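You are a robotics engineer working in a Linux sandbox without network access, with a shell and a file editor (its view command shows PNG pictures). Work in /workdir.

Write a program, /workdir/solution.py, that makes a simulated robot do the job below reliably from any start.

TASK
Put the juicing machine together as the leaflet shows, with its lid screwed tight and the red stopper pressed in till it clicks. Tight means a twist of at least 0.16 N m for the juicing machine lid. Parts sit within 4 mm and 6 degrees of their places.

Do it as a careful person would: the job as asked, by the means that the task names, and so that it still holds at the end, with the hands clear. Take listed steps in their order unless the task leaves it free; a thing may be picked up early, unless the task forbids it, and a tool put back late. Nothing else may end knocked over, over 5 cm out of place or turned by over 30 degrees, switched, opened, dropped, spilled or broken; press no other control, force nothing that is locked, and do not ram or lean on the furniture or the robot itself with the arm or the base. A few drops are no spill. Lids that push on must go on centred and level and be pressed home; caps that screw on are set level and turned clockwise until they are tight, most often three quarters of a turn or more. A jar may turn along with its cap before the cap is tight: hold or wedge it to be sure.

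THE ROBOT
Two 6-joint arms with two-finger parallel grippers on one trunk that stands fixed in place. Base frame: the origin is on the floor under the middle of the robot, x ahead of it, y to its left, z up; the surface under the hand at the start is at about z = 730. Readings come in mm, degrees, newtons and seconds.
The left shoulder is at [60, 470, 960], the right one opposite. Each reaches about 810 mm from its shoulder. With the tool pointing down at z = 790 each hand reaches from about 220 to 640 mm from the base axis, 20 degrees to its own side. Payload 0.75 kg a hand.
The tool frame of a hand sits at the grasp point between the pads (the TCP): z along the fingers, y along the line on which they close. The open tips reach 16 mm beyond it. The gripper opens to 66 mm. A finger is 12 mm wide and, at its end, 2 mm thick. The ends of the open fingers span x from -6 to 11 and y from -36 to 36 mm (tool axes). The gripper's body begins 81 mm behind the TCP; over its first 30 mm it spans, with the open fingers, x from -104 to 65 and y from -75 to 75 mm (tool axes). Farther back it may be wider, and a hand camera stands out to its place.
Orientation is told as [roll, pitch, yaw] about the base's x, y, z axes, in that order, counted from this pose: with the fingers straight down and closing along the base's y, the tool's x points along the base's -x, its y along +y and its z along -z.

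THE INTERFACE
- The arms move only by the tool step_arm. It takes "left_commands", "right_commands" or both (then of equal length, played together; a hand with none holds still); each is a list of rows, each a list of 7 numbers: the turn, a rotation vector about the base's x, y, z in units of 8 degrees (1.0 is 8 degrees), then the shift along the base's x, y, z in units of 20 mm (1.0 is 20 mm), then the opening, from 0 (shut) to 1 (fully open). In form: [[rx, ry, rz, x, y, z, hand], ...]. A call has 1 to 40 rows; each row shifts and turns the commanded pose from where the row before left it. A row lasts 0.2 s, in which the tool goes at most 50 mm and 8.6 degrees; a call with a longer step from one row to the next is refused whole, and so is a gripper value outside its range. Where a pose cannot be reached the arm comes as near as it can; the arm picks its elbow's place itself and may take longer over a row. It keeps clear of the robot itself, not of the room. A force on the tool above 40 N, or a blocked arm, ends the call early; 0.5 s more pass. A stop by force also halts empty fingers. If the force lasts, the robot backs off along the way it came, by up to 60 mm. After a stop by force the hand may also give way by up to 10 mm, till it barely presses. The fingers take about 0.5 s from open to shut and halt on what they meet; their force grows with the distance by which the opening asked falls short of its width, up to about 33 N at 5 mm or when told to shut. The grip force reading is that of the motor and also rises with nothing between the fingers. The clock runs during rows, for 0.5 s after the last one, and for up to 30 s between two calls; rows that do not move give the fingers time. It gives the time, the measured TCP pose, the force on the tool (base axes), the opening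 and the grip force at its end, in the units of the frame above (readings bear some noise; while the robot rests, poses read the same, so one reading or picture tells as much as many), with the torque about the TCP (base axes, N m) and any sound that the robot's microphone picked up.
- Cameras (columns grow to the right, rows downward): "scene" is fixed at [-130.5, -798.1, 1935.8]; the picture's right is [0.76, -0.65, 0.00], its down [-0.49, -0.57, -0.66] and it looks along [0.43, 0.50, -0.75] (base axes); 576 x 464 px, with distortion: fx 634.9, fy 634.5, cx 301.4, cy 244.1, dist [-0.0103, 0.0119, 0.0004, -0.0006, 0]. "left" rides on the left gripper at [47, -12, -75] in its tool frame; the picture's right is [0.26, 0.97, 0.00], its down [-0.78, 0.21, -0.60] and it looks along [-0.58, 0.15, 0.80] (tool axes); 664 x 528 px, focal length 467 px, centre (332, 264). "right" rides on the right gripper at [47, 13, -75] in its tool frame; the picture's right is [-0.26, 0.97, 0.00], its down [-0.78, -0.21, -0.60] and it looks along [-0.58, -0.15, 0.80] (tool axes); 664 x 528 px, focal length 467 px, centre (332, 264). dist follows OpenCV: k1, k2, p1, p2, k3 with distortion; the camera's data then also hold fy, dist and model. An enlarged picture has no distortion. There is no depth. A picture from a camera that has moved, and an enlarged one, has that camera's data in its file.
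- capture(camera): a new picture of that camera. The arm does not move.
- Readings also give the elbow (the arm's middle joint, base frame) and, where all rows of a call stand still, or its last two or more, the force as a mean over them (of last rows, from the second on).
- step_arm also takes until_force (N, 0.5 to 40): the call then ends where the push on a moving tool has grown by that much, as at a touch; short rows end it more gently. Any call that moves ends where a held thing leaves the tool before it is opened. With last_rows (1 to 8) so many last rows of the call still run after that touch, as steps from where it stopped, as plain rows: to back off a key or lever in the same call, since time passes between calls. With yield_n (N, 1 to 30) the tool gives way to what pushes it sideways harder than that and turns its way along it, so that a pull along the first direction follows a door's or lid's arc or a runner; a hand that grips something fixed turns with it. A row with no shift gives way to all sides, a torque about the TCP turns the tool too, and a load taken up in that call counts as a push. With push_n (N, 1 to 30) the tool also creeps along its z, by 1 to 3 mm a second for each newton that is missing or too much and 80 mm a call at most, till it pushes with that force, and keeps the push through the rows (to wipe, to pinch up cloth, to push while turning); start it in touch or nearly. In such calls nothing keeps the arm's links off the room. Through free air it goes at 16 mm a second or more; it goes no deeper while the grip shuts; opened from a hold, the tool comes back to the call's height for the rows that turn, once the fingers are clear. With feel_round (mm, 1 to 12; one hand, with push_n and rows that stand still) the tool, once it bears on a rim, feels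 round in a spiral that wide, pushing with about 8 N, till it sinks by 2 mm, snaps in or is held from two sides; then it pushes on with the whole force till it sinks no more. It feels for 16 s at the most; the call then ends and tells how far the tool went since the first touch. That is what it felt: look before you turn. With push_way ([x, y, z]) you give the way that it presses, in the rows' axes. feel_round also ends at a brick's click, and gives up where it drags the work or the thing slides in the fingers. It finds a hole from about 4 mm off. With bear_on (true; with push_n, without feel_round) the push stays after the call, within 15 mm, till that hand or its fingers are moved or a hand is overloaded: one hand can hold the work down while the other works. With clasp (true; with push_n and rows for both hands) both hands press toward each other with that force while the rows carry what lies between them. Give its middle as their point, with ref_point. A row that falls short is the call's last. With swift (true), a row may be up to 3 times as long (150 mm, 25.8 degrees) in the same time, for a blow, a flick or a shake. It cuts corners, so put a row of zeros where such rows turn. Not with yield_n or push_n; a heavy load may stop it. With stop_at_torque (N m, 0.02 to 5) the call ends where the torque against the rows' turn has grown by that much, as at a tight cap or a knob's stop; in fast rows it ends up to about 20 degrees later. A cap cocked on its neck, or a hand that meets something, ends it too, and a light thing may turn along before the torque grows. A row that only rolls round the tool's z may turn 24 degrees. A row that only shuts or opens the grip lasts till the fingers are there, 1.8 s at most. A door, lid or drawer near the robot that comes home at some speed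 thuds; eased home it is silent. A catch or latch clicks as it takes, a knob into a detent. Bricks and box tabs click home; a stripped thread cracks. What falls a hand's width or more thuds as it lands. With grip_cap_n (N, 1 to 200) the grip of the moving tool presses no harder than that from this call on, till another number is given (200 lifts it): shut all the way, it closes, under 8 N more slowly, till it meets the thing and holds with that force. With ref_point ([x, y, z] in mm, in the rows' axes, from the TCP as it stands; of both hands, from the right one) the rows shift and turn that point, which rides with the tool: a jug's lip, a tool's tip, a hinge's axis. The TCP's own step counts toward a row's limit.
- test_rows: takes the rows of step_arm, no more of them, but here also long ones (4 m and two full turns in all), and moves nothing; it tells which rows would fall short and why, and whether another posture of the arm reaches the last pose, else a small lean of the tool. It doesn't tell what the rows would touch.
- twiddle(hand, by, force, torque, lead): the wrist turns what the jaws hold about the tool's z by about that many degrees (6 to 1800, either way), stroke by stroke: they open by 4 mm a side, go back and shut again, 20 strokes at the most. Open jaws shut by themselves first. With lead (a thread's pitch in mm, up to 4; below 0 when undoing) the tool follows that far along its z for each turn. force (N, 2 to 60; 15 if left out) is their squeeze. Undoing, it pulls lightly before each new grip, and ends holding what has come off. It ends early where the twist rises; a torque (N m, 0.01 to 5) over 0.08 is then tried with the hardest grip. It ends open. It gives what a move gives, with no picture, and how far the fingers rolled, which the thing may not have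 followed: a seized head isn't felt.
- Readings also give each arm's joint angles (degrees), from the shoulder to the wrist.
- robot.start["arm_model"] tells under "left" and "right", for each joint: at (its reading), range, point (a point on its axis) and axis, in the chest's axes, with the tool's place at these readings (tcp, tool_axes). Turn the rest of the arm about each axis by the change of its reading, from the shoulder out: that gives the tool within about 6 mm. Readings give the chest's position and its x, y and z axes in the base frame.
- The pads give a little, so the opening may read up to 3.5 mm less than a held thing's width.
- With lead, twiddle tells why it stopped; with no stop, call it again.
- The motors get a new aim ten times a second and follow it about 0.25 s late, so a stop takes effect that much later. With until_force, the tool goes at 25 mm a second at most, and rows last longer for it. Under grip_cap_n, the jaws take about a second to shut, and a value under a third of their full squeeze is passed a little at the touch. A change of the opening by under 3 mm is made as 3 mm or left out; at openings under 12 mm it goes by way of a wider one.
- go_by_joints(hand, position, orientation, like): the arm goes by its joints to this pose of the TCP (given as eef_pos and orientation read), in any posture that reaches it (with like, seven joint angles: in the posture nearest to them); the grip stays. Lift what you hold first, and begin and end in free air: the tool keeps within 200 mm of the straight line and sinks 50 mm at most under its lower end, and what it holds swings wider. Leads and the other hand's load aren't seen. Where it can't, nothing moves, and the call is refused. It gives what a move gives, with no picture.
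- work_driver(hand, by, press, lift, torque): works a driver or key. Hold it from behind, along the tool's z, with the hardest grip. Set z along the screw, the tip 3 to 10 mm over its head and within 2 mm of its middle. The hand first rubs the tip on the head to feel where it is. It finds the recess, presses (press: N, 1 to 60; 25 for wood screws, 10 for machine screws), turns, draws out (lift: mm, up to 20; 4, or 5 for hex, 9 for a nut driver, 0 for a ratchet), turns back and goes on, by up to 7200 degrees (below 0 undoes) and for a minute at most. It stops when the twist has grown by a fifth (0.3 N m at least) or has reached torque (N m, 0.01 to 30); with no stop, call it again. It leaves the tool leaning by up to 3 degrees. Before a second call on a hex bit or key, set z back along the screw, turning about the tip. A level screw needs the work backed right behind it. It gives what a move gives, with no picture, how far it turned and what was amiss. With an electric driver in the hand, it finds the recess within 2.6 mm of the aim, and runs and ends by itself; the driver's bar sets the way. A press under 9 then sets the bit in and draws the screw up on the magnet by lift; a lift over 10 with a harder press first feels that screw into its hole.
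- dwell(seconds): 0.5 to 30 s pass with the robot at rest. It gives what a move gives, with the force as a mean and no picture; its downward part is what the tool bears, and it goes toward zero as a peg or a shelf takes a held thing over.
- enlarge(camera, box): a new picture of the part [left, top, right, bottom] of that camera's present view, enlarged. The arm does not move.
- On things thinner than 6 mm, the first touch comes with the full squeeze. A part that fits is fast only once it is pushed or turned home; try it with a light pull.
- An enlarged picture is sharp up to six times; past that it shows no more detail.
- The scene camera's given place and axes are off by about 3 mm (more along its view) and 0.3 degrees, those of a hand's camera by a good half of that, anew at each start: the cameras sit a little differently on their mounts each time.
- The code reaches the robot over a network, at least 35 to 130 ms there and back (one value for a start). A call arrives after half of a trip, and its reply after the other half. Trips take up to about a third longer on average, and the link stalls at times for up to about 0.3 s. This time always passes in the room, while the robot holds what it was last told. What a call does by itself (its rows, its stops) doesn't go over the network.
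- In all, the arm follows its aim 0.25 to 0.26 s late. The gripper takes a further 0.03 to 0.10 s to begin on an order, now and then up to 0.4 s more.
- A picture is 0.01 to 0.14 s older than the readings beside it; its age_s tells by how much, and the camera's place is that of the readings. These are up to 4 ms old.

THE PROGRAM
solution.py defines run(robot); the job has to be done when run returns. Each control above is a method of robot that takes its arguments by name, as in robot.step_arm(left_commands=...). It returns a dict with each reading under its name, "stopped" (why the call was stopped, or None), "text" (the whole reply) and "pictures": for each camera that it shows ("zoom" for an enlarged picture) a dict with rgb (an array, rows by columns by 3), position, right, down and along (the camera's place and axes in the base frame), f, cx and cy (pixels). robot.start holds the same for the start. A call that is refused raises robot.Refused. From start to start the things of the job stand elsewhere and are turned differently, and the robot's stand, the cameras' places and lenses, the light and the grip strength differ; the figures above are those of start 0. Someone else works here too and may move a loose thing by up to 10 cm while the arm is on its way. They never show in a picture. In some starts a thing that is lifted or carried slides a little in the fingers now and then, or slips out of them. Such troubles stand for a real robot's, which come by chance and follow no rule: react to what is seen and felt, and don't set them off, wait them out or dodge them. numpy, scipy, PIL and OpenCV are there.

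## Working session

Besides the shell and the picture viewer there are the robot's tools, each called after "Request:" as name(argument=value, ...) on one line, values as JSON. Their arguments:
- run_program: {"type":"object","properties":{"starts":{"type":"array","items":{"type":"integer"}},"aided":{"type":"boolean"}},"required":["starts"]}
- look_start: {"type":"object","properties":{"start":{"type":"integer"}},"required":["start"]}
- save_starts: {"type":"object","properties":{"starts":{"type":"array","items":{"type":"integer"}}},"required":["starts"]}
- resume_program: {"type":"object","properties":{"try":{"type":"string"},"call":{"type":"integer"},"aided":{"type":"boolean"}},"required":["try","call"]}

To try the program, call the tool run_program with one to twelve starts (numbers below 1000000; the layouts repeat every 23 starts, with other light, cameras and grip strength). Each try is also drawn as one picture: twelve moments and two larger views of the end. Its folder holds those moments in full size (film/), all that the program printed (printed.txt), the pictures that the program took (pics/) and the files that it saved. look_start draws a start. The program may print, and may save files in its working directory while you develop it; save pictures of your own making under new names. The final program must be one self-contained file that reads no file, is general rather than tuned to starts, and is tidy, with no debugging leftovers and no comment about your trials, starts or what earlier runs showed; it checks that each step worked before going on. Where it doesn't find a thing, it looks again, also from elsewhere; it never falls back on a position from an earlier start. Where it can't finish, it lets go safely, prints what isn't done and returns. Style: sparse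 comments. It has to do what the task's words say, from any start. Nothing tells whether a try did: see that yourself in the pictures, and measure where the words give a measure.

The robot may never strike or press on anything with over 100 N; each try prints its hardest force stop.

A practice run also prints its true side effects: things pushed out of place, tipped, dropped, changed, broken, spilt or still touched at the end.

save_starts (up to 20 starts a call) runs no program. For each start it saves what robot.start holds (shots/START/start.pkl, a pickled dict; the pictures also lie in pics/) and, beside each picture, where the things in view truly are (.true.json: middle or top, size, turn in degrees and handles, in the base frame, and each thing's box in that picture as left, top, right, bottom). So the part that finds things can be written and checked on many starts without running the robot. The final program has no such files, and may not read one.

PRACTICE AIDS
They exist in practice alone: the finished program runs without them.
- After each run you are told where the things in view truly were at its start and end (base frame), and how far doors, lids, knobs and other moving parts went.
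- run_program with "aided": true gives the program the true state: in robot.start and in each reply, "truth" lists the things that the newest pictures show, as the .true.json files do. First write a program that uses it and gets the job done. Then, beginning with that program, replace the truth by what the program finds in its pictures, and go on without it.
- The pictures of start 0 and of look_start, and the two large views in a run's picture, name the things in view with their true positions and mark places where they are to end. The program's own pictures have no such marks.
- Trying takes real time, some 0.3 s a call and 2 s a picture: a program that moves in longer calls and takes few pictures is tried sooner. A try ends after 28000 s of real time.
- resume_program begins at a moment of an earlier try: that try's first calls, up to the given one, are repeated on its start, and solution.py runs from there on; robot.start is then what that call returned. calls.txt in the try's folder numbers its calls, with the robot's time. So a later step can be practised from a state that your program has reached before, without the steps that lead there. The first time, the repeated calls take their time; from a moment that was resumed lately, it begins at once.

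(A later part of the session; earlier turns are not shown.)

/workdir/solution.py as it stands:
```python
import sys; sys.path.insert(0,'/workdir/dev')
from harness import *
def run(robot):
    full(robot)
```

```bash
cd /workdir; cat dev/p3_vision.py dev/p4_world.py
```

```text
# ---------------------------------------------------------------- pictures

class Picture:
    """A picture with its edge maps. Its pose has x to the right, y down and z along the view."""
    BINS = 8

    def __init__(self, data):
        self.f, self.centre = float(data["f"]), np.array([data["cx"], data["cy"]]) - 0.5
        axes = np.stack([data["right"], data["down"], data["along"]], 1)
        self.pose = frame(data["position"], Rotation.from_matrix(axes).as_matrix())
        self.rgb = np.ascontiguousarray(data["rgb"][..., :3])
        if data.get("dist") is not None:
            lens = np.array([[self.f, 0, self.centre[0]], [0, data.get("fy", self.f), self.centre[1]], [0, 0, 1]])
            plain = np.array([[self.f, 0, self.centre[0]], [0, self.f, self.centre[1]], [0, 0, 1]])
            self.rgb = cv2.undistort(self.rgb, lens, np.array(data["dist"], float), None, plain)
        self.size = np.array(self.rgb.shape[1::-1])
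        level = cv2.GaussianBlur(np.log(self.rgb.astype(np.float32) + 25), (0, 0), 1.0)
        gx, gy = (cv2.Sobel(level, -1, i, 1 - i, scale=1 / 8) for i in (1, 0))
        self.tensor = np.dstack([(gx * gx).sum(2), (gx * gy).sum(2), (gy * gy).sum(2)])
        self.grain = max(float(np.sqrt(np.median(self.tensor[..., 0] + self.tensor[..., 2]))), 0.004)
        self.ridges, self.maps = None, {}

    def project(self, pose, points):
        local = (points - pose[:3, 3]) @ pose[:3, :3]
        depth = np.maximum(local[..., 2], 1e-3)
        return self.centre + self.f * local[..., :2] / depth[..., None], local[..., 2]

    def rays(self, pose, pixels):
        flat = (np.asarray(pixels, float) - self.centre) / self.f
        return np.concatenate([flat, np.ones(flat.shape[:-1] + (1,))], -1) @ pose[:3, :3].T

    def inside(self, pixels, border=4):
        return ((pixels > border) & (pixels < self.size - 1 - border)).all(-1)

    def quality(self, strength):
        over = np.maximum(strength - 1.2 * self.grain, 0)
        return over / (over + 2.0 * self.grain)

    def crossings(self, pixels, normals, reach):
        """Offsets and qualities of the edges that cross each normal."""
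        offsets = np.arange(-reach - 1, reach + 1.1, 1.0)
        along = normals[:, ::-1] * (1, -1)
        tensor = 0
        for slide in (-1.5, 0, 1.5):
            at = ((pixels + slide * along)[:, None] + offsets[:, None] * normals[:, None]).astype(np.float32)
            tensor = tensor + cv2.remap(self.tensor, at[..., 0], at[..., 1], cv2.INTER_LINEAR) / 3
        nx, ny = normals[:, :1], normals[:, 1:]
        across = tensor[..., 0] * nx * nx + 2 * tensor[..., 1] * nx * ny + tensor[..., 2] * ny * ny
        strength = np.sqrt(np.maximum(across - 4 * (tensor[..., 0] + tensor[..., 2] - across), 0))
        before, here, after = strength[:, :-2], strength[:, 1:-1], strength[:, 2:]
        peak = (here >= before) & (here > after)
        fine = (after - before) / np.maximum(4 * here - 2 * before - 2 * after, 1e-9)
        quality = self.quality(here) * peak
        best = np.argsort(-quality, axis=1)[:, :4]
        return np.take_along_axis(offsets[1:-1] + fine * peak, best, 1), np.take_along_axis(quality, best, 1)

    def edge_map(self, blur):
        """For each direction, how near each pixel is to an edge; texture counts for little."""
        if self.ridges is None:
            xx, xy, yy = np.moveaxis(self.tensor, 2, 0)
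            angle = 0.5 * np.arctan2(2 * xy, xx - yy)
            strength = np.sqrt(np.hypot(xx - yy, 2 * xy))
            rows, columns = np.indices(strength.shape, np.float32)
            dx, dy = np.cos(angle), np.sin(angle)
            thin = np.ones(strength.shape, bool)
            for way in (-1, 1):
                thin &= strength >= cv2.remap(strength, columns + way * dx, rows + way * dy, cv2.INTER_LINEAR)
            weight, place = self.quality(strength) * thin, angle / np.pi * self.BINS
            half = self.BINS / 2
            self.ridges = [np.uint8(255 * weight * np.clip(1.6 - abs((place - k + half) % self.BINS - half) * 1.2, 0, 1))
                           for k in range(self.BINS)]
        if blur not in self.maps:
            maps = np.array([cv2.GaussianBlur(np.float32(ridge), (0, 0), blur) for ridge in self.ridges])
            maps = np.minimum(maps * np.float32(blur * 2.5 / 255), 1)
            maps -= maps.mean(0)
            maps[:, [0, -1]] = maps[:, :, [0, -1]] = 0
            self.maps[blur] = np.int8(np.round(127 * maps))
        return self.maps[blur]

    def match(self, pixels, normals, blur):
        """Edge evidence at the pixels (any leading axes) for edges with these normals."""
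        maps = self.edge_map(blur)
        bins = np.round(np.arctan2(normals[..., 1], normals[..., 0]) / np.pi * self.BINS).astype(np.int32) % self.BINS
        x = np.clip(pixels[..., 0] + 0.5, 0, self.size[0] - 1).astype(np.int32)
        y = np.clip(pixels[..., 1] + 0.5, 0, self.size[1] - 1).astype(np.int32)
        return maps.ravel()[(bins * self.size[1] + y) * self.size[0] + x] / np.float32(127)


class Edges:
    """The visible edge points of some bodies in one picture, and how they move with each body."""

    def __init__(self, picture, eye, bodies, screens, spacing=5.0, border=4):
        rows = []
        for owner, (shape, pose) in enumerate(bodies):
            middle = carry(pose, shape.middle)
            away = norm(middle - eye[:3, 3])
            pixel, depth = picture.project(eye, middle)
            if away > 2 * shape.size and (depth < 0 or not picture.inside(pixel, -2 * picture.f * shape.size / depth)):
                continue
            step = max(spacing * max(away, 100) / picture.f, 0.8)
            points, tangents, numbers = shape.edges(carry(inverse(pose), eye[:3, 3]), step)
            rows.append(np.c_[carry(pose, points), tangents @ pose[:3, :3].T, np.full(len(points), owner), numbers,
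                              np.full(len(points), step), np.tile(pose[:3, 3], (len(points), 1))])
        rows = np.concatenate(rows) if rows else np.zeros((0, 12))
        pixels, depth = picture.project(eye, rows[:, :3])
        rows = rows[(depth > 30) & picture.inside(pixels, border)]
        for shape, pose in screens:
            if len(rows):
                rows = rows[~shape.hides(pose, eye[:3, 3], rows[:, :3])]
        self.points, self.owner, self.number = rows[:, :3], rows[:, 6].astype(int), rows[:, 7].astype(int)
        self.pixels, self.depth = picture.project(eye, self.points)
        flat = (self.pixels - picture.centre) / picture.f
        slope = (eye[:3, :2].T - flat[:, :, None] * eye[:3, 2]) * (picture.f / self.depth)[:, None, None]
        tangents = np.einsum("nij,nj->ni", slope, rows[:, 3:6])
        length = np.linalg.norm(tangents, axis=1) + 1e-9
        self.normals = tangents[:, ::-1] * (1, -1) / length[:, None]
        self.scale = picture.f / self.depth
        self.length = rows[:, 8] * length / self.scale
        self.by_body = np.concatenate([slope, np.cross((self.points - rows[:, 9:])[:, None], slope)], 2)
        self.by_eye = -np.concatenate([slope, np.cross((self.points - eye[:3, 3])[:, None], slope)], 2)


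def search(picture, edges, motion, rng, keep=6):
    """Likely values of unit-normal unknowns that shift the edge points by motion (points, 2, unknowns)."""
    chosen = rng.permutation(len(motion))[:450]
    pixels, normals = edges.pixels[chosen].astype(np.float32), edges.normals[chosen]
    flat = motion[chosen].reshape(2 * len(chosen), -1)
    _, sizes, ways = np.linalg.svd(flat / np.sqrt(len(chosen)), full_matrices=False)
    ways, sizes = ways[sizes > 0.25], sizes[sizes > 0.25]
    if not len(sizes) or sizes[0] < 1.2:
        return [np.zeros(motion.shape[2])]
    shift = (flat @ ways.T).T.astype(np.float32)
    count = 4000 if sizes[0] > 12 else 700
    tries = rng.normal(size=(count, len(sizes))) * np.where(sizes > 0.2 * sizes[0], 1.2, 0.5)
    tries[0] = 0
    for blur in [6, 6, 3, 3, 1.5, 1.5, 1.5][0 if sizes[0] > 12 else 2 if sizes[0] > 4 else 4:]:
        at = pixels + (tries.astype(np.float32) @ shift).reshape(len(tries), -1, 2)
        score = picture.match(at, normals, blur).mean(1) - 0.002 * (tries ** 2).sum(1)
        best = []
        for i in np.argsort(-score)[:300]:
            if all(norm((tries[i] - other) * sizes) > 1.5 * blur for other in best):
                best.append(tries[i])
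                if len(best) == 12:
                    break
        best = np.array(best)
        parents = best[(len(best) * rng.random(600) ** 2).astype(int)]
        tries = np.r_[best, parents + rng.normal(size=parents.shape) * np.minimum(0.45 * blur / sizes, 0.5)]
    return [np.zeros(motion.shape[2])] + list(best[:keep] @ ways)


def settle(picture, edges, motion, start, prior, widths=(2.0, 1.4, 1.0, 0.8), reach=6):
    """Fits the edge points to the picture's edges, from this start, against a unit-normal prior at `prior`.

    Returns the unknowns, their information matrix, each point's support and the fit's merit.
    """
    rate = np.einsum("ni,nik->nk", edges.normals, motion)
    offsets, quality = picture.crossings(edges.pixels + motion @ start, edges.normals, reach)
    offsets = offsets + (rate @ start)[:, None]
    # The points of an edge share the model's error, so a whole edge counts as a few readings at most.
    edge = edges.owner * 100 + edges.number
    stretch = np.maximum(np.bincount(edge, edges.length)[edge] / 3, 15)
    noise = (0.3 ** 2 + (0.3 * edges.scale) ** 2) * np.maximum(stretch / np.maximum(edges.length, 0.05), 1)
    values = start
    for width in np.repeat(widths, 2):
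        width = np.hypot(width, 0.22 * edges.scale)[:, None]
        weights = quality * np.exp(-0.5 * ((offsets - (rate @ values)[:, None]) / width) ** 2)
        share = weights / (weights.sum(1, keepdims=True) + 0.2)
        information = np.eye(len(start)) + rate.T @ (rate * (share.sum(1) / noise)[:, None])
        values = np.linalg.solve(information, prior + rate.T @ ((share * offsets).sum(1) / noise))
    support = weights.max(1)
    merit = (support * np.minimum(edges.length * edges.scale, 8)).sum() / 12 - 0.5 * norm(values - prior) ** 2
    return values, information, support, merit
# ---------------------------------------------------------------- what is where

UPPER_ARM, FOREARM, WRIST = 305.9, 300.0, 200.0
JOINT_RANGE = np.array([(-170, 170), (-85, 78), (19, 160), (-168, 168), (20, 122), (-171, 171)])
SAG = np.array([0, -0.6, 0.15, 0, -1.0, 0])
FULL_GAP = 66.0
STRAY = spread(1.3, 0.25)
SEEN, FOUND = 0.25, 0.35


class Body:
    """A thing or camera with an estimated pose. Its six unknowns are a twist in its parent's axes."""

    def __init__(self, world, name, shape=None):
        self.name, self.shape = name, shape
        self.unknowns = world.allot(self, 6)
        self.parent = self.local = None
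        self.vague = self.fallen = False

    @property
    def pose(self):
        return self.parent.pose @ self.local if self.parent else self.local

    @property
    def place(self):
        return self.pose[:3, 3]

    @property
    def middle(self):
        return carry(self.pose, self.shape.middle)

    @property
    def lying(self):
        return tilt_of(self.pose) > 45

    def slope(self):
        """How the pose in the room moves with the unknowns of the whole world."""
        if not self.parent:
            return self.unknowns
        above = self.parent.pose
        return both(above[:3, :3]) @ self.unknowns + lever(self.place - above[:3, 3]) @ self.parent.slope()

    def absorb(self, change):
        if self.local is not None:
            self.local = twisted(self.local, self.unknowns @ change)


class Arm:
    """An arm whose joints are off their readings by fixed angles, and whose hand strays a little besides.

    Each joint's aim is its reading plus the lag, which friction or a push takes up, plus the sag.
    """

    def __init__(self, world, name, side):
        self.name, self.side = name, side
        self.shoulder = np.array([60.0, 470.0 * side, 960.0])
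        self.unknowns = world.allot(self, 12)
        self.offsets, self.stray, self.lag = np.zeros((3, 6))
        self.sag, self.read, self.pose, self.load = SAG, None, None, None
        self.gap, self.opening = FULL_GAP, 1.0

    def joints(self, poses):
        wrist = poses[..., :3, 3] - WRIST * poses[..., :3, 2] - self.shoulder
        cos = ((wrist ** 2).sum(-1) - UPPER_ARM ** 2 - FOREARM ** 2) / (2 * UPPER_ARM * FOREARM)
        bend = np.arccos(np.clip(cos, -1, 1))
        lift = np.arctan2(np.hypot(wrist[..., 0], wrist[..., 1]), wrist[..., 2]) \
            - np.arctan2(FOREARM * np.sin(bend), UPPER_ARM + FOREARM * np.cos(bend))
        waist = np.arctan2(wrist[..., 1], wrist[..., 0])
        rest = about("y", -(lift + bend) / DEG) @ about("z", -waist / DEG) @ poses[..., :3, :3]
        return np.stack([waist, lift, bend, np.arctan2(rest[..., 1, 2], rest[..., 0, 2]),
                         np.arccos(np.clip(rest[..., 2, 2], -1, 1)),
                         np.arctan2(rest[..., 2, 1], -rest[..., 2, 0])], -1) / DEG

    def chain(self, joints):
        """The frames after each of the six joints; the last one is the tool's."""
        frames, pose = [], frame(self.shoulder)
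        for i, length in enumerate((0, 0, UPPER_ARM, 0, FOREARM, WRIST)):
            pose = pose @ frame((0, 0, length), about("zyyzyz"[i], joints[..., i]))
            frames.append(pose)
        return frames

    def refresh(self):
        self.frames = self.chain(self.joints(self.read) + self.offsets)
        self.pose = twisted(self.frames[5], self.stray)
        self.place = self.pose[:3, 3]

    def reading_for(self, pose):
        return self.chain(self.joints(twisted(pose, -self.stray)) - self.offsets)[5]

    def slack(self, poses):
        """Degrees left to the nearest joint limit; below zero the pose is out of reach."""
        joints = self.joints(poses) - self.offsets
        return np.minimum(joints - JOINT_RANGE[:, 0], JOINT_RANGE[:, 1] - joints).min(-1)

    def jacobian(self):
        axes = np.array([pose[:3, i] for pose, i in zip(self.frames, (2, 1, 1, 2, 1, 2))])
        arms = self.place - np.array([pose[:3, 3] for pose in self.frames])
        return np.r_[np.cross(axes, arms).T, axes.T] * DEG

    def slope(self):
        return np.c_[self.jacobian(), np.eye(6)] @ self.unknowns

    def absorb(self, change):
        change = self.unknowns @ change
        self.offsets, self.stray = self.offsets + change[:6], self.stray + change[6:]
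        self.refresh()

    def solids(self, pose=None):
        pose, frames = (self.pose, self.frames) if pose is None else (pose, self.chain(self.joints(pose)))
        fingers = [(shape, pose @ frame((0, side * self.gap / 2, 0))) for side, shape in FINGERS.items()]
        return fingers + [(PALM, pose), (LINK, frames[3]), (LINK, frames[1])]


class World:
    """The Kalman filter over arms, cameras and things, and the looks that feed it."""
    UNKNOWNS = 2 * 12 + (3 + len(SHAPES) + 1) * 6

    def __init__(self, robot):
        self.robot, self.rng = robot, np.random.default_rng(0)
        self.members, self.used, self.heard, self.seen = [], 0, "", set()
        self.covariance = np.zeros((self.UNKNOWNS, self.UNKNOWNS))
        self.arms = {name: Arm(self, name, side) for name, side in (("left", 1), ("right", -1))}
        self.things = {name: Body(self, name, shape) for name, shape in SHAPES.items() if name != "tray"}
        self.things.update({name: Body(self, name, SHAPES["tray"]) for name in ("left tray", "right tray")})
        self.cameras = {name: Body(self, name) for name in ("scene", "left", "right")}
        self.lenses = {name: Picture(robot.start["pictures"][name]) for name in self.cameras}
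        self.note(robot.start)
        self.put(self.cameras["scene"], self.lenses["scene"].pose, np.r_[3, 3, 6, np.full(3, 0.3 * DEG)])
        for name, arm in self.arms.items():
            self.add_noise(arm.unknowns.T, np.r_[1.2, 1.0, 1.2, 2.6, 2.0, 3.5, STRAY])
            mount = arm.pose @ inverse(arm.read) @ self.lenses[name].pose
            self.put(self.cameras[name], mount, np.r_[1.5, 1.5, 3, np.full(3, 0.17 * DEG)], arm)
        self.mounts = {name: camera.local for name, camera in self.cameras.items()}

    def allot(self, member, count):
        self.members.append(member)
        self.used += count
        return np.eye(self.UNKNOWNS)[self.used - count:self.used]

    def other(self, arm):
        return next(other for other in self.arms.values() if other is not arm)

    def add_noise(self, ways, sigma):
        self.covariance += (ways * sigma) @ (ways * sigma).T

    def absorb(self, change):
        for member in self.members:
            member.absorb(change)

    def note(self, reply):
        self.heard += str(reply.get("heard", ""))
        for name, arm in self.arms.items():
            if name + "_eef_pos" in reply:
                axes = Rotation.from_euler("xyz", reply[name + "_orientation"], degrees=True).as_matrix()
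                arm.gap, arm.force = reply[name + "_finger_gap"], np.array(reply[name + "_force"])
                self.moved(arm, frame(reply[name + "_eef_pos"], axes @ DOWN_POSE))

    def moved(self, arm, read):
        if arm.read is not None:
            way = norm(twist_between(arm.read, read) / spread(200, 50))
            kept = np.exp(-way)
            fading = np.eye(self.UNKNOWNS) - (1 - kept) * arm.unknowns[6:].T @ arm.unknowns[6:]
            self.covariance = fading @ self.covariance @ fading.T
            self.add_noise(arm.unknowns.T, np.r_[np.full(6, 0.03 * np.sqrt(way)), STRAY * np.sqrt(1 - kept ** 2)])
            arm.stray = arm.stray * kept
        arm.read = read
        arm.refresh()

    def put(self, body, pose, sigma, parent=None):
        """Starts the estimate of a body afresh."""
        body.parent, body.local = parent, inverse(parent.pose) @ pose if parent else pose
        others = np.eye(self.UNKNOWNS) - body.unknowns.T @ body.unknowns
        self.covariance = others @ self.covariance @ others
        self.loosen(body, sigma)

    def loosen(self, body, sigma, pivot=None):
        """Adds doubt in the axes and about the origin of the pivot, a pose in the body's parent."""
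        pivot = body.local if pivot is None else pivot
        body.vague = body.vague or max(sigma[:3]) >= 1
        self.add_noise(body.unknowns.T @ lever(body.local[:3, 3] - pivot[:3, 3]) @ both(pivot[:3, :3]), sigma)

    def relative_slope(self, body, other):
        if not other:
            return body.slope()
        return both(other.pose[:3, :3]).T @ (body.slope() - lever(body.place - other.place) @ other.slope())

    def attach(self, body, parent):
        """From now on the body rides with the parent; None is the room."""
        pose, slope = body.pose, self.relative_slope(body, parent)
        change = np.eye(self.UNKNOWNS) + body.unknowns.T @ (slope - body.unknowns)
        self.covariance = change @ self.covariance @ change.T
        body.parent, body.local = parent, inverse(parent.pose) @ pose if parent else pose

    def clicked(self):
        return "click" in self.heard or "snap" in self.heard

    def known(self):
        return [body for body in self.things.values() if body.local is not None]

    def screens(self):
        return [(body.shape, body.pose) for body in self.known()] + sum((a.solids() for a in self.arms.values()), [])

    def shoot(self, name, point=None, width=None):
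        """A new picture; with a point, enlarged until it is that wide there."""
        lens, reply = self.lenses[name], None
        if point is not None:
            pixel, depth = lens.project(self.cameras[name].pose, point)
            half = lens.size / 2 * np.clip(width * lens.f / max(depth, 1) / lens.size[1], 1 / 6, 1)
            if half[0] < 0.4 * lens.size[0]:
                pixel = np.clip(pixel, half, lens.size - half)
                reply = self.robot.enlarge(camera=name, box=[int(v) for v in np.r_[pixel - half, pixel + half]])
        picture = Picture(reply["pictures"]["zoom"] if reply else self.robot.capture(camera=name)["pictures"][name])
        picture.camera = self.cameras[name]
        if name in self.arms:
            self.moved(self.arms[name], picture.pose @ inverse(self.mounts[name]))
        return picture

    def edges(self, picture, bodies):
        edges = Edges(picture, picture.camera.pose, [(body.shape, body.pose) for body in bodies], self.screens())
        motion = edges.by_eye @ picture.camera.slope()
        for owner, body in enumerate(bodies):
            mine = edges.owner == owner
            motion[mine] += edges.by_body[mine] @ body.slope()
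        return edges, motion

    def fit(self, picture, bodies):
        """Updates the filter from the edges of these bodies. Returns the share found for each that should show."""
        edges, motion = self.edges(picture, bodies)
        missed = {body: 0.0 for i, body in enumerate(bodies) if (edges.owner == i).sum() >= 12}
        if not missed:
            return {}
        scale = np.sqrt(np.abs(np.diag(self.covariance))) + 1e-5
        sizes, ways = np.linalg.eigh(self.covariance / np.outer(scale, scale))
        root = scale[:, None] * ways * np.sqrt(np.maximum(sizes, 0))
        flat = motion.reshape(-1, self.UNKNOWNS) @ root
        sizes, ways = np.linalg.eigh(flat.T @ flat)
        root = root @ ways[:, sizes > min(0.01, sizes.max() / 2)]
        motion, zero = motion @ root, np.zeros(root.shape[1])
        fits = sorted((settle(picture, edges, motion, start, zero)
                       for start in search(picture, edges, motion, self.rng)), key=lambda fit: -fit[3])
        values, information, support, merit = fits[0]
        rate = np.einsum("ni,nik->nk", edges.normals, motion) / np.maximum(3, 1.2 * edges.scale)[:, None]
        rival = max([fit[3] for fit in fits if np.mean((rate @ (fit[0] - values)) ** 2) > 1], default=-9)
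        contrast = np.array([body.shape.contrast for body in bodies])
        if (support / contrast[edges.owner]).mean() < 0.2 or merit < 3 or merit - rival < 0.1 * merit + 1:
            return missed
        self.absorb(root @ values)
        while np.abs(motion @ values).max() > 12 and information is not None:
            edges, motion = self.edges(picture, bodies)
            motion, zero = motion @ root, zero - values
            values, information, support, merit = settle(picture, edges, motion, 0 * zero, zero, (3, 2, 1.4, 1, 0.8), 8)
            self.absorb(root @ values)
        self.covariance -= root @ (np.eye(len(values)) - np.linalg.inv(information)) @ root.T
        return {body: support[edges.owner == i].mean() / contrast[i]
                for i, body in enumerate(bodies) if (edges.owner == i).sum() >= 12}

    def look(self, name, point=None, width=None):
        """Takes a picture and fits it: first all well-known things together, then the vague ones singly."""
        self.picture = self.shoot(name, point, width)
        for body in self.known():
            self.loosen(body, spread(0.04, (0.02, 0.02, 0)))
        vague = sorted((body for body in self.known() if body.vague), key=lambda body: -body.shape.size)
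        found = self.fit(self.picture, [body for body in self.known() if not body.vague])
        for body in vague:
            found.update(self.fit(self.picture, [body]))
            body.vague = found.get(body, 0) < SEEN
        self.seen.update(body for body in found if found[body] >= SEEN)
        return found
```

```bash
cd /workdir; python3 dev/build.py; python3 -c "import solution; print('ok')"; wc solution.py; awk 'length>120' solution.py | wc -l; awk '{ if (length>m) m=length } END {print m}' solution.py; cat dev/harness.py; cat dev/V.py; cat dev/S.sh dev/L.sh
```

```text
ok
 1909 11905 98153 solution.py
7
124
"""dev only: wraps the robot, logs calls, truth and pictures"""
import sys; sys.path.insert(0,'/workdir/dev')
import devlib,traceback,json
from devlib import *
class Spy:
    def __init__(s,robot):
        s.robot=robot; s.start=robot.start; s.Refused=robot.Refused; s.calls=[]; s.truth={}; s.t=0; s.take(robot.start); s.last={}; s.n0=0
    def take(s,r):
        s.fresh={NAMES[t['name']]:t for t in r.get('truth',[]) if t['name'] in NAMES}; s.truth.update(s.fresh); s.t=r.get('time',s.t)
    def __getattr__(s,k):
        def f(**a):
            r=getattr(s.robot,k)(**a); s.take(r)
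            if 'left_eef_pos' in r: s.last={q:v for q,v in r.items() if q not in('pictures','truth')}
            s.calls.append((k,a,{q:v for q,v in r.items() if q not in('pictures','truth','arm_model')}))
            s.pics=r.get('pictures')
            extra=[l for l in r['text'].split('\n') if not l.startswith(('left_','right_','left joints','right joints','chest','time','stops so far','stopped in'))] if k not in('capture','enlarge') else []
            if r.get('stopped') or extra: P('   !!',k,r.get('stopped'),extra)
            return r
        return f
LOG=None; SPY=None
def P(*a): print('%4.0f #%d'%(SPY.t,SPY.n0+len(SPY.calls)),*a,file=LOG,flush=True)
def wrap(cls,name,before=None,after=None):
    if not hasattr(cls,name): return
    f=getattr(cls,name)
    def g(s,*a,**k):
        if before: before(s,*a,**k)
        r=f(s,*a,**k)
        if after: after(s,r,*a,**k)
        return r
    setattr(cls,name,g)
def true_off(n):
    T=SPY.truth
    if n not in T or 'base' not in T: return ''
    t=T[n]; B=true_pose(T['base']); c=carry(inverse(B),t['centre'])
    return 'true%s in base %s z %s tilt %s yaw %.0f'%('' if n in SPY.fresh else '(old)',c[:2].round(1),np.array(t['foot_top_z'])-730,t['tilt'],wrapped(t['yaw']-T['base']['yaw']))
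def instrument():
    def look_after(w,found,name,*a,**k):
        P('    look',name,' '.join('%s%s%.0f'%(b.name[:5].replace(' ',''),'?' if b.vague else ':',100*v) for b,v in found.items()) or 'NONE')
        if SAVE:
            pic=w.picture; e,_=w.edges(pic,w.known()); cv2.imwrite('o%04d.jpg'%(SPY.n0+len(SPY.calls)),draw(pic,e) if len(e.points) else pic.rgb[...,::-1])
    wrap(World,'look',after=look_after)
    def reach_after(m,r,arm,pose,within=1,point=None,*a,**k):
        t=twist_between(arm.pose,pose); P('   reach',arm.name,t[:3].round(1),(t[3:]/DEG).round(1))
    wrap(Mover,'reach',after=reach_after)
    def nudge_after(m,r,arm,pose,point,*a,**k):
        if k.get('touching'): t=twist_between(arm.pose,pose); P('   nudge',arm.name,'z %.1f'%(arm.place[2]-730),t[:3].round(1),(t[3:]/DEG).round(1),arm.force)
    wrap(Mover,'nudge',after=nudge_after)
    wrap(Mover,'jaws',after=lambda m,r,arm,gap,**k:P('   jaws',gap,'->',arm.gap,r[arm.name+'_grasp_force']))
    def exam_after(e,r,body,*a,**k):
        j=JOB; p=inverse(j.base.pose)@body.pose; arm=body.parent if isinstance(body.parent,Arm) else None
        s='%.2f in base %s'%(r,carry(p,body.shape.middle)[:2].round(1))+' z %.1f'%p[2,3]
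        if body.name in j.seats and j.seats[body.name].offset(body)[0]<60: s+=' off %.1f z %.1f tilt %.1f'%j.seats[body.name].offset(body)
        P('  held' if arm else '  free',body.name,s,*(('F',arm.force) if arm else ()),'|',true_off(body.name))
    wrap(Eyes,'examine',after=exam_after)
    def refind_after(e,r,body,view): P('  refind',body.name,r,body.place.round(1),'tilt %.0f'%tilt_of(body.pose),'| true',SPY.truth.get(body.name,{}).get('centre'),SPY.truth.get(body.name,{}).get('tilt'))
    wrap(Eyes,'refind',after=refind_after)
    wrap(Hands,'choose',after=lambda j,r,arm,body,*a,**k:P(' choose',body.name,'cost %.1f'%r[2],'z at pick',(body.pose@r[0])[:3,2],*(('put',r[1][:3,2],r[1][:3,3].round()) if r[1] is not None else ())))
    def strain_after(m,r,arm,pose,force,*a,**k):
        if force[2]<0: P('   strain',force[2],'z %.1f'%(arm.place[2]-730),twist_between(arm.pose,pose)[:2].round(1),arm.force)
    wrap(Mover,'strain',after=strain_after)
    wrap(Mover,'roll',after=lambda m,r,arm,*a,**k:P('   roll',a,'j6 %.0f'%arm.joints(arm.read)[5],'z %.1f'%(arm.place[2]-730),r[arm.name+'_ft_torque'][2],arm.force))
    if 0: wrap(Job,'best_pull',after=lambda j,r,*a:P('  pull',r[0].round(),'%.1f'%r[1],'base',j.base.place.round(1),'%.1f'%bearing(j.base.pose[:,0]),'true',true_pose(SPY.truth['base'])[:2,3].round() if 'base' in SPY.truth else '',SPY.truth.get('base',{}).get('yaw',-90)+90,[a.force for a in j.arms.values()]))
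    for cls,ns in ((Job,('pull_base','make_room','move','install','dropped','locate','stand_back','review')),(Eyes,('survey','inspect','watch','scan')),(Hands,('approach','pick','lower','release','press','screw','set_aside'))):
        for n in ns: wrap(cls,n,before=lambda j,*a,n=n,**k:P(('' if n in('survey','pull_base','install') else ' ')+n.upper(),*[getattr(x,'name',x) for x in a if isinstance(x,(str,Body,Arm,Exception))]))
    def inst_after(j,r,body):
        T(body.name); checkpoint(j,body.name)
    wrap(Job,'install',after=inst_after); wrap(Job,'pull_base',after=lambda j,r,*a:checkpoint(j,'pull'))
    def say(*a):
        e=sys.exc_info()[1]; tb=traceback.extract_tb(e.__traceback__) if e else []
        P('SAY',*a,' < '.join('%s:%d'%(t.name,t.lineno) for t in tb[::-1] if 'harness' not in t.filename))
    devlib.print=say
def full(robot,resume=None):
    job=begin(robot,resume)
    def go():
        if resume is None: return job.assemble() or job.leave()
        job.eyes.survey=lambda:None; job.assemble(); job.leave()
    guarded(go,job)
def checkpoint(job,tag):
    w=job.world; keep=w.robot,job.mover.robot,w.lenses,getattr(w,'picture',None); w.robot=job.mover.robot=w.picture=None
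    pickle.dump((SPY.n0+len(SPY.calls),job),open('ck_%s.pkl'%tag,'wb')); w.robot,job.mover.robot,w.lenses,w.picture=keep
    P('CHECKPOINT',tag)
SAVE=True
def begin(robot,resume=None):
    global LOG,SPY,JOB
    LOG=open('log.txt','w'); SPY=Spy(robot); instrument()
    if 'pictures' in robot.start and robot.start['time']==0: JOB=Job(SPY); return JOB
    SPY.n0,old=pickle.load(open(resume,'rb')); JOB=rebuild(old,SPY)
    return JOB
def rebuild(old,robot):
    w=old.world; w.robot=robot
    for n,b in w.things.items(): b.shape=SHAPES['tray' if 'tray' in n else n]
    keep=devlib.World; devlib.World=lambda r:w
    job=Job(robot); devlib.World=keep
    if not hasattr(w,'seen'):
        w.seen=set()
        for a in w.arms.values(): a.sag=SAG
        for b in w.things.values(): b.fallen=False
    for k in ('todo','owner'):
        if hasattr(old,k): setattr(job,k,getattr(old,k))
    return job
def finish():
    pickle.dump(SPY.calls,open('calls.pkl','wb')); import resource; P('cpu %.0f mem %d'%(time.process_time(),resource.getrusage(0).ru_maxrss/1000))
def T(*names): P('  TRUTH',*['%s: %s;'%(n,true_off(n)) for n in names])
def guarded(f,job=None):
    try: f()
    except Exception as e:
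        tb=traceback.extract_tb(e.__traceback__); P('EXC',type(e).__name__,e,' < '.join('%s:%d'%(t.name,t.lineno) for t in tb[::-1] if 'harness' not in t.filename)); print(type(e).__name__,e)
    if job: checkpoint(job,'end')
    finish()
"""V.py runs... : verdict from the logs of aided runs"""
import sys,glob,re
Z=dict(cup=11,beaker=11,sieve=80,bowl=140,seal=140,cage=145,strainer=145,auger=160,lid=214,hopper=279,pusher=247,stopper=152)
for run in sys.argv[1:]:
  for d in sorted(glob.glob('/workdir/runs/%s_start*'%run)):
    t=open(d+'/log.txt').read(); bad=[]
    for n,z in Z.items():
        m=re.findall(r'TRUTH %s: true(\S*) in base \[(.*?)\] z \[ *(\S+) .*?tilt (\d+)'%n,t)
        if not m: bad.append(n+'?'); continue
        old,xy,zz,tilt=m[-1]
        if abs(float(zz)-z)>1.1 or int(tilt)>2 or old: bad.append('%s%s z%s t%s'%(n,old,zz,tilt))
    tz=[float(x) for x in re.findall(r'roll \(2, 1.*?z \S+ (\S+) ',t)]
    F=max([float(x) for x in re.findall(r'strain .* (\S+?) *\]\n',t)] or [0])
    print(d.split('/')[-1],'snap' if 'heard: snap' in t else 'NO SNAP','torque',tz[-1:],'maxF',F,bad or 'ok')
#!/bin/bash
# S.sh run : steps' times and setbacks for each start
for d in /workdir/runs/$1_start*; do echo "== $(basename $d) $(tail -1 $d/log.txt | cut -d' ' -f3-)"

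grep -E "SAY|EXC|!!" $d/log.txt | grep -v -E "heard: snap|torque grew|SAY.*arm was stopped" | sed 's/  */ /g;s/setback: //;s/; the commanded.*//;s/ < persist.*//;s/step_arm //' | cut -c1-${3:-150} | head -${2:-4}; done
#!/bin/bash
# L.sh run_start [from pattern] [lines] : log without looks
sed -n "/${2:-SURVEY}/,\$p" /workdir/runs/$1/log.txt | grep -v -E "${4:- look |CHECKPOINT|jaws|WATCH|APPROACH|INSPECT|PICK|harness.py|r=f\(s|\^\^}" | sed 's/  */ /g;s/array//g;s/\[ /[/g' | cut -c1-190 | head -${3:-80}
```

Request:
run_program(starts=[100,101,102])

```text
start 100: the program ran to its end; ended at 867 s after 797 calls; force stops 0; side effects: none; picture: runs/045_start100/film.png
truly, at the start (base frame, mm): juicing machine base middle [486.0, -56.0, 823.0], turned -87.0 degrees; pulp cup middle [491.0, -472.0, 782.0], turned -87.0 degrees; juice beaker middle [480.0, -272.0, 782.0], turned -87.0 degrees; froth sieve middle [401.0, -377.0, 750.0], turned -87.0 degrees; juicing bowl middle [569.0, 330.0, 777.0], turned -90.0 degrees; shaft seal middle [379.0, -268.0, 744.0], turned -87.0 degrees; wiper cage middle [606.0, -290.0, 766.0], turned -87.0 degrees; strainer basket middle [615.0, -440.0, 772.0], turned -87.0 degrees; juicing auger middle [473.0, 175.0, 775.0], turned -90.0 degrees; feed hopper middle [598.0, 175.0, 757.0], turned -90.0 degrees; food pusher middle [349.0, 202.0, 780.0], turned -119.0 degrees; juicing machine lid middle [403.0, 338.0, 775.0], turned -90.0 degrees; spout stopper middle [267.0, -266.0, 741.0], turned 88.0 degrees; juicing machine parts tray middle [495.0, 265.0, 734.0], turned -90.0 degrees; juicing machine fittings tray middle [511.0, -371.0, 734.0], turned -87.0 degrees
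truly, at the end (base frame, mm): juicing machine base middle [330.0, -40.0, 823.0], turned -97.0 degrees; pulp cup middle [275.0, 41.0, 789.0], turned -70.0 degrees; juice beaker middle [257.0, -103.0, 788.0], turned -177.0 degrees; froth sieve middle [258.0, -102.0, 825.0], turned -157.0 degrees; juicing bowl middle [351.0, -41.0, 912.0], turned -99.0 degrees; feed hopper middle [369.0, -44.0, 1031.0], turned -145.0 degrees; food pusher middle [368.0, -44.0, 1022.0], turned 159.0 degrees; juicing machine lid middle [369.0, -45.0, 985.0], turned -133.0 degrees; spout stopper middle [270.0, -92.0, 898.0], turned 154.0 degrees; juicing machine fittings tray middle [511.0, -371.0, 734.0], turned -87.0 degrees; juicing machine parts tray middle [495.0, 265.0, 734.0], turned -90.0 degrees
setback: the base is not where it was
the juicing machine is put together

start 101: the program ran to its end; ended at 1000 s after 955 calls; force stops 0; side effects: none; picture: runs/045_start101/film.png
truly, at the start (base frame, mm): juicing machine base middle [460.0, -40.0, 823.0], turned -88.0 degrees; pulp cup middle [478.0, -476.0, 782.0], turned -92.0 degrees; juice beaker middle [483.0, -277.0, 782.0], turned -92.0 degrees; froth sieve middle [396.0, -374.0, 750.0], turned -92.0 degrees; juicing bowl middle [558.0, 369.0, 777.0], turned -88.0 degrees; shaft seal middle [270.0, -305.0, 740.0], turned -28.0 degrees; wiper cage middle [608.0, -305.0, 766.0], turned -92.0 degrees; strainer basket middle [617.0, -498.0, 772.0], turned 20.0 degrees; juicing auger middle [468.0, 210.0, 775.0], turned -88.0 degrees; feed hopper middle [593.0, 214.0, 757.0], turned -88.0 degrees; food pusher middle [364.0, 226.0, 780.0], turned -88.0 degrees; juicing machine lid middle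 [392.0, 370.0, 775.0], turned -88.0 degrees; spout stopper middle [479.0, -348.0, 746.0], turned -13.0 degrees; juicing machine fittings tray middle [506.0, -377.0, 734.0], turned -92.0 degrees
truly, at the end (base frame, mm): juicing machine base middle [336.0, -38.0, 823.0], turned -93.0 degrees; pulp cup middle [276.0, 38.0, 789.0], turned 39.0 degrees; juice beaker middle [268.0, -106.0, 788.0], turned -12.0 degrees; froth sieve middle [269.0, -105.0, 825.0], turned -123.0 degrees; juicing bowl middle [357.0, -39.0, 912.0], turned -96.0 degrees; feed hopper middle [376.0, -42.0, 1031.0], turned 164.0 degrees; juicing machine lid middle [376.0, -41.0, 985.0], turned 55.0 degrees; spout stopper middle [279.0, -93.0, 898.0], turned 171.0 degrees; juicing machine parts tray middle [487.0, 301.0, 734.0], turned -88.0 degrees; juicing machine fittings tray middle [506.0, -377.0, 734.0], turned -92.0 degrees
setback: the base is not where it was
setback: the cup is not seated
the juicing machine is put together

start 102: the program ran to its end; ended at 825 s after 784 calls; force stops 0; side effects: none; picture: runs/045_start102/film.png
truly, at the start (base frame, mm): juicing machine base middle [474.0, -50.0, 823.0], turned -83.0 degrees; pulp cup middle [489.0, -471.0, 782.0], turned -92.0 degrees; juice beaker middle [494.0, -271.0, 782.0], turned -92.0 degrees; froth sieve middle [407.0, -369.0, 750.0], turned -92.0 degrees; juicing bowl middle [569.0, 330.0, 777.0], turned -90.0 degrees; shaft seal middle [286.0, -245.0, 740.0], turned 23.0 degrees; wiper cage middle [619.0, -299.0, 766.0], turned -92.0 degrees; strainer basket middle [615.0, -449.0, 772.0], turned -92.0 degrees; juicing auger middle [476.0, 195.0, 775.0], turned -166.0 degrees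; feed hopper middle [598.0, 175.0, 757.0], turned -90.0 degrees; food pusher middle [351.0, 179.0, 780.0], turned -78.0 degrees; juicing machine lid middle [403.0, 338.0, 775.0], turned -90.0 degrees; spout stopper middle [276.0, -322.0, 741.0], turned 6.0 degrees; juicing machine fittings tray middle [517.0, -372.0, 734.0], turned -92.0 degrees
truly, at the end (base frame, mm): juicing machine base middle [327.0, -35.0, 823.0], turned -92.0 degrees; pulp cup middle [263.0, 38.0, 789.0], turned 77.0 degrees; juice beaker middle [261.0, -105.0, 788.0], turned -90.0 degrees; froth sieve middle [261.0, -104.0, 825.0], turned -19.0 degrees; juicing bowl middle [347.0, -35.0, 912.0], turned -94.0 degrees; feed hopper middle [365.0, -37.0, 1031.0], turned -123.0 degrees; food pusher middle [365.0, -36.0, 1022.0], turned -141.0 degrees; juicing machine lid middle [366.0, -37.0, 985.0], turned -169.0 degrees; spout stopper middle [271.0, -92.0, 898.0], turned -96.0 degrees; juicing machine parts tray middle [495.0, 265.0, 734.0], turned -90.0 degrees; juicing machine fittings tray middle [517.0, -372.0, 734.0], turned -92.0 degrees
the juicing machine is put together
```

View /workdir/runs/045_start101/film.png

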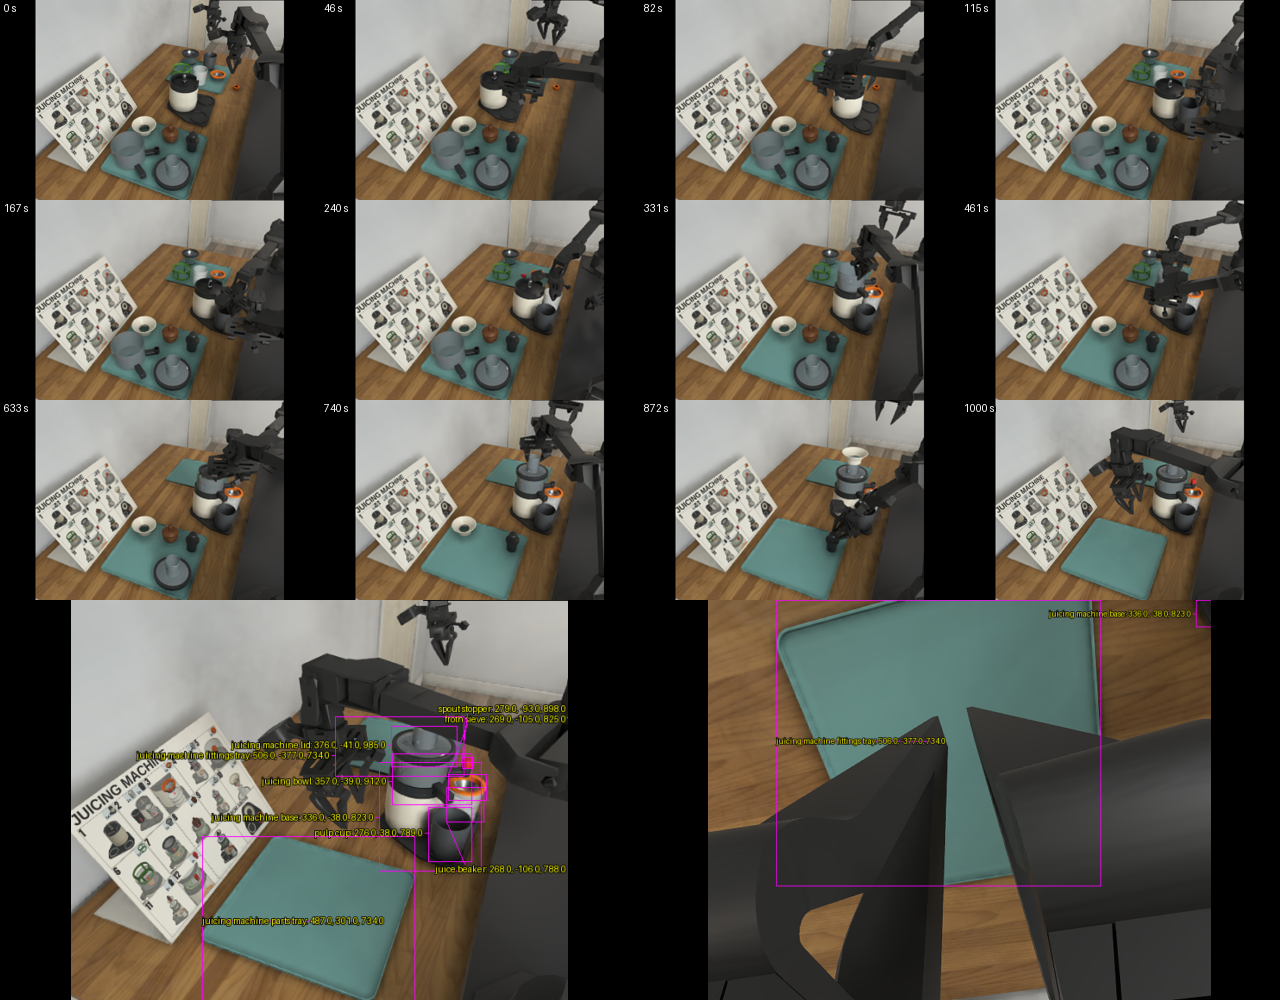

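```bash
cd /workdir; cp solution.py /tmp/solution_045.py; ls runs/045_start101 runs/045_start101/film
```

```text
runs/045_start101:
calls.txt
film
film.png
pics
printed.txt
solution.py

runs/045_start101/film:
00_0s.png
01_46s.png
02_82s.png
03_115s.png
04_167s.png
05_240s.png
06_331s.png
07_461s.png
08_633s.png
09_740s.png
10_872s.png
11_1000s.png
```

```bash
cd /workdir; for d in runs/04[0-4]_start*; do [ -f $d/log.txt ] || continue; l=$(grep -n -E "SAY" $d/log.txt | grep -E "not where|cannot find" | head -2 | sed 's/  */ /g;s/setback: //;s/ < persist.*//' | cut -c1-150); [ -n "$l" ] && { n=$(echo "$l" | head -1 | cut -d: -f1); echo "$(basename $d) [$(head -$n $d/log.txt | grep -E ' INSTALL ' | tail -1 | awk '{print $NF}')] pulls=$(grep -c PULL_BASE $d/log.txt) $l"; }; done
```

```text
041_start16 [] pulls=1 30: 52 #30 SAY the seal is not where it was approach:233 < pick:239 < move:472 < make_room:459
861: 969 #820 SAY cannot find the stopper inspect:174 < bring:518 < install:562
041_start2 [] pulls=1 52: 87 #53 SAY the seal is not where it was approach:229 < pick:239 < move:472 < make_room:464
042_start0 [cage] pulls=1 381: 384 #346 SAY the cage is not where it was approach:264 < pick:271 < bring:584 < install:638 < next_part:697
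042_start1 [cup] pulls=1 51: 85 #48 SAY the seal is not where it was approach:260 < pick:271 < move:524 < make_room:516 < place_base:507 < install:634 < next_part:697
042_start11 [strainer] pulls=1 591: 623 #554 SAY the strainer is not where it was approach:264 < pick:271 < move:524 < bring:576 < install:638 < next_part:697
606: 629 #562 SAY the strainer is not where it was approach:264 < pick:271 < move:524 < bring:576 < install:638 < next_part:697
042_start14 [sieve] pulls=1 166: 188 #162 SAY the sieve is not where it was approach:260 < pick:271 < bring:584 < install:638 < next_part:697
042_start4 [cup] pulls=2 86: 128 #91 SAY the base is not where it was confirm:126 < bring:583 < install:638 < next_part:697
044_start25 [cup] pulls=2 120: 174 #126 SAY the base is not where it was confirm:126 < bring:592 < install:647 < next_part:706
044_start34 [lid] pulls=1 682: 697 #643 SAY the lid is not where it was approach:260 < pick:271 < bring:593 < install:647 < next_part:706
044_start38 [cup] pulls=2 60: 92 #70 SAY the base is not where it was confirm:126 < bring:592 < install:647 < next_part:706
044_start44 [pusher] pulls=1 745: 754 #679 SAY the pusher is not where it was approach:264 < pick:271 < bring:593 < install:647 < next_part:706
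044_start45 [cup] pulls=2 20: 47 #24 SAY the base is not where it was approach:260 < pull_base:547 < place_base:517 < install:643 < next_part:706
```

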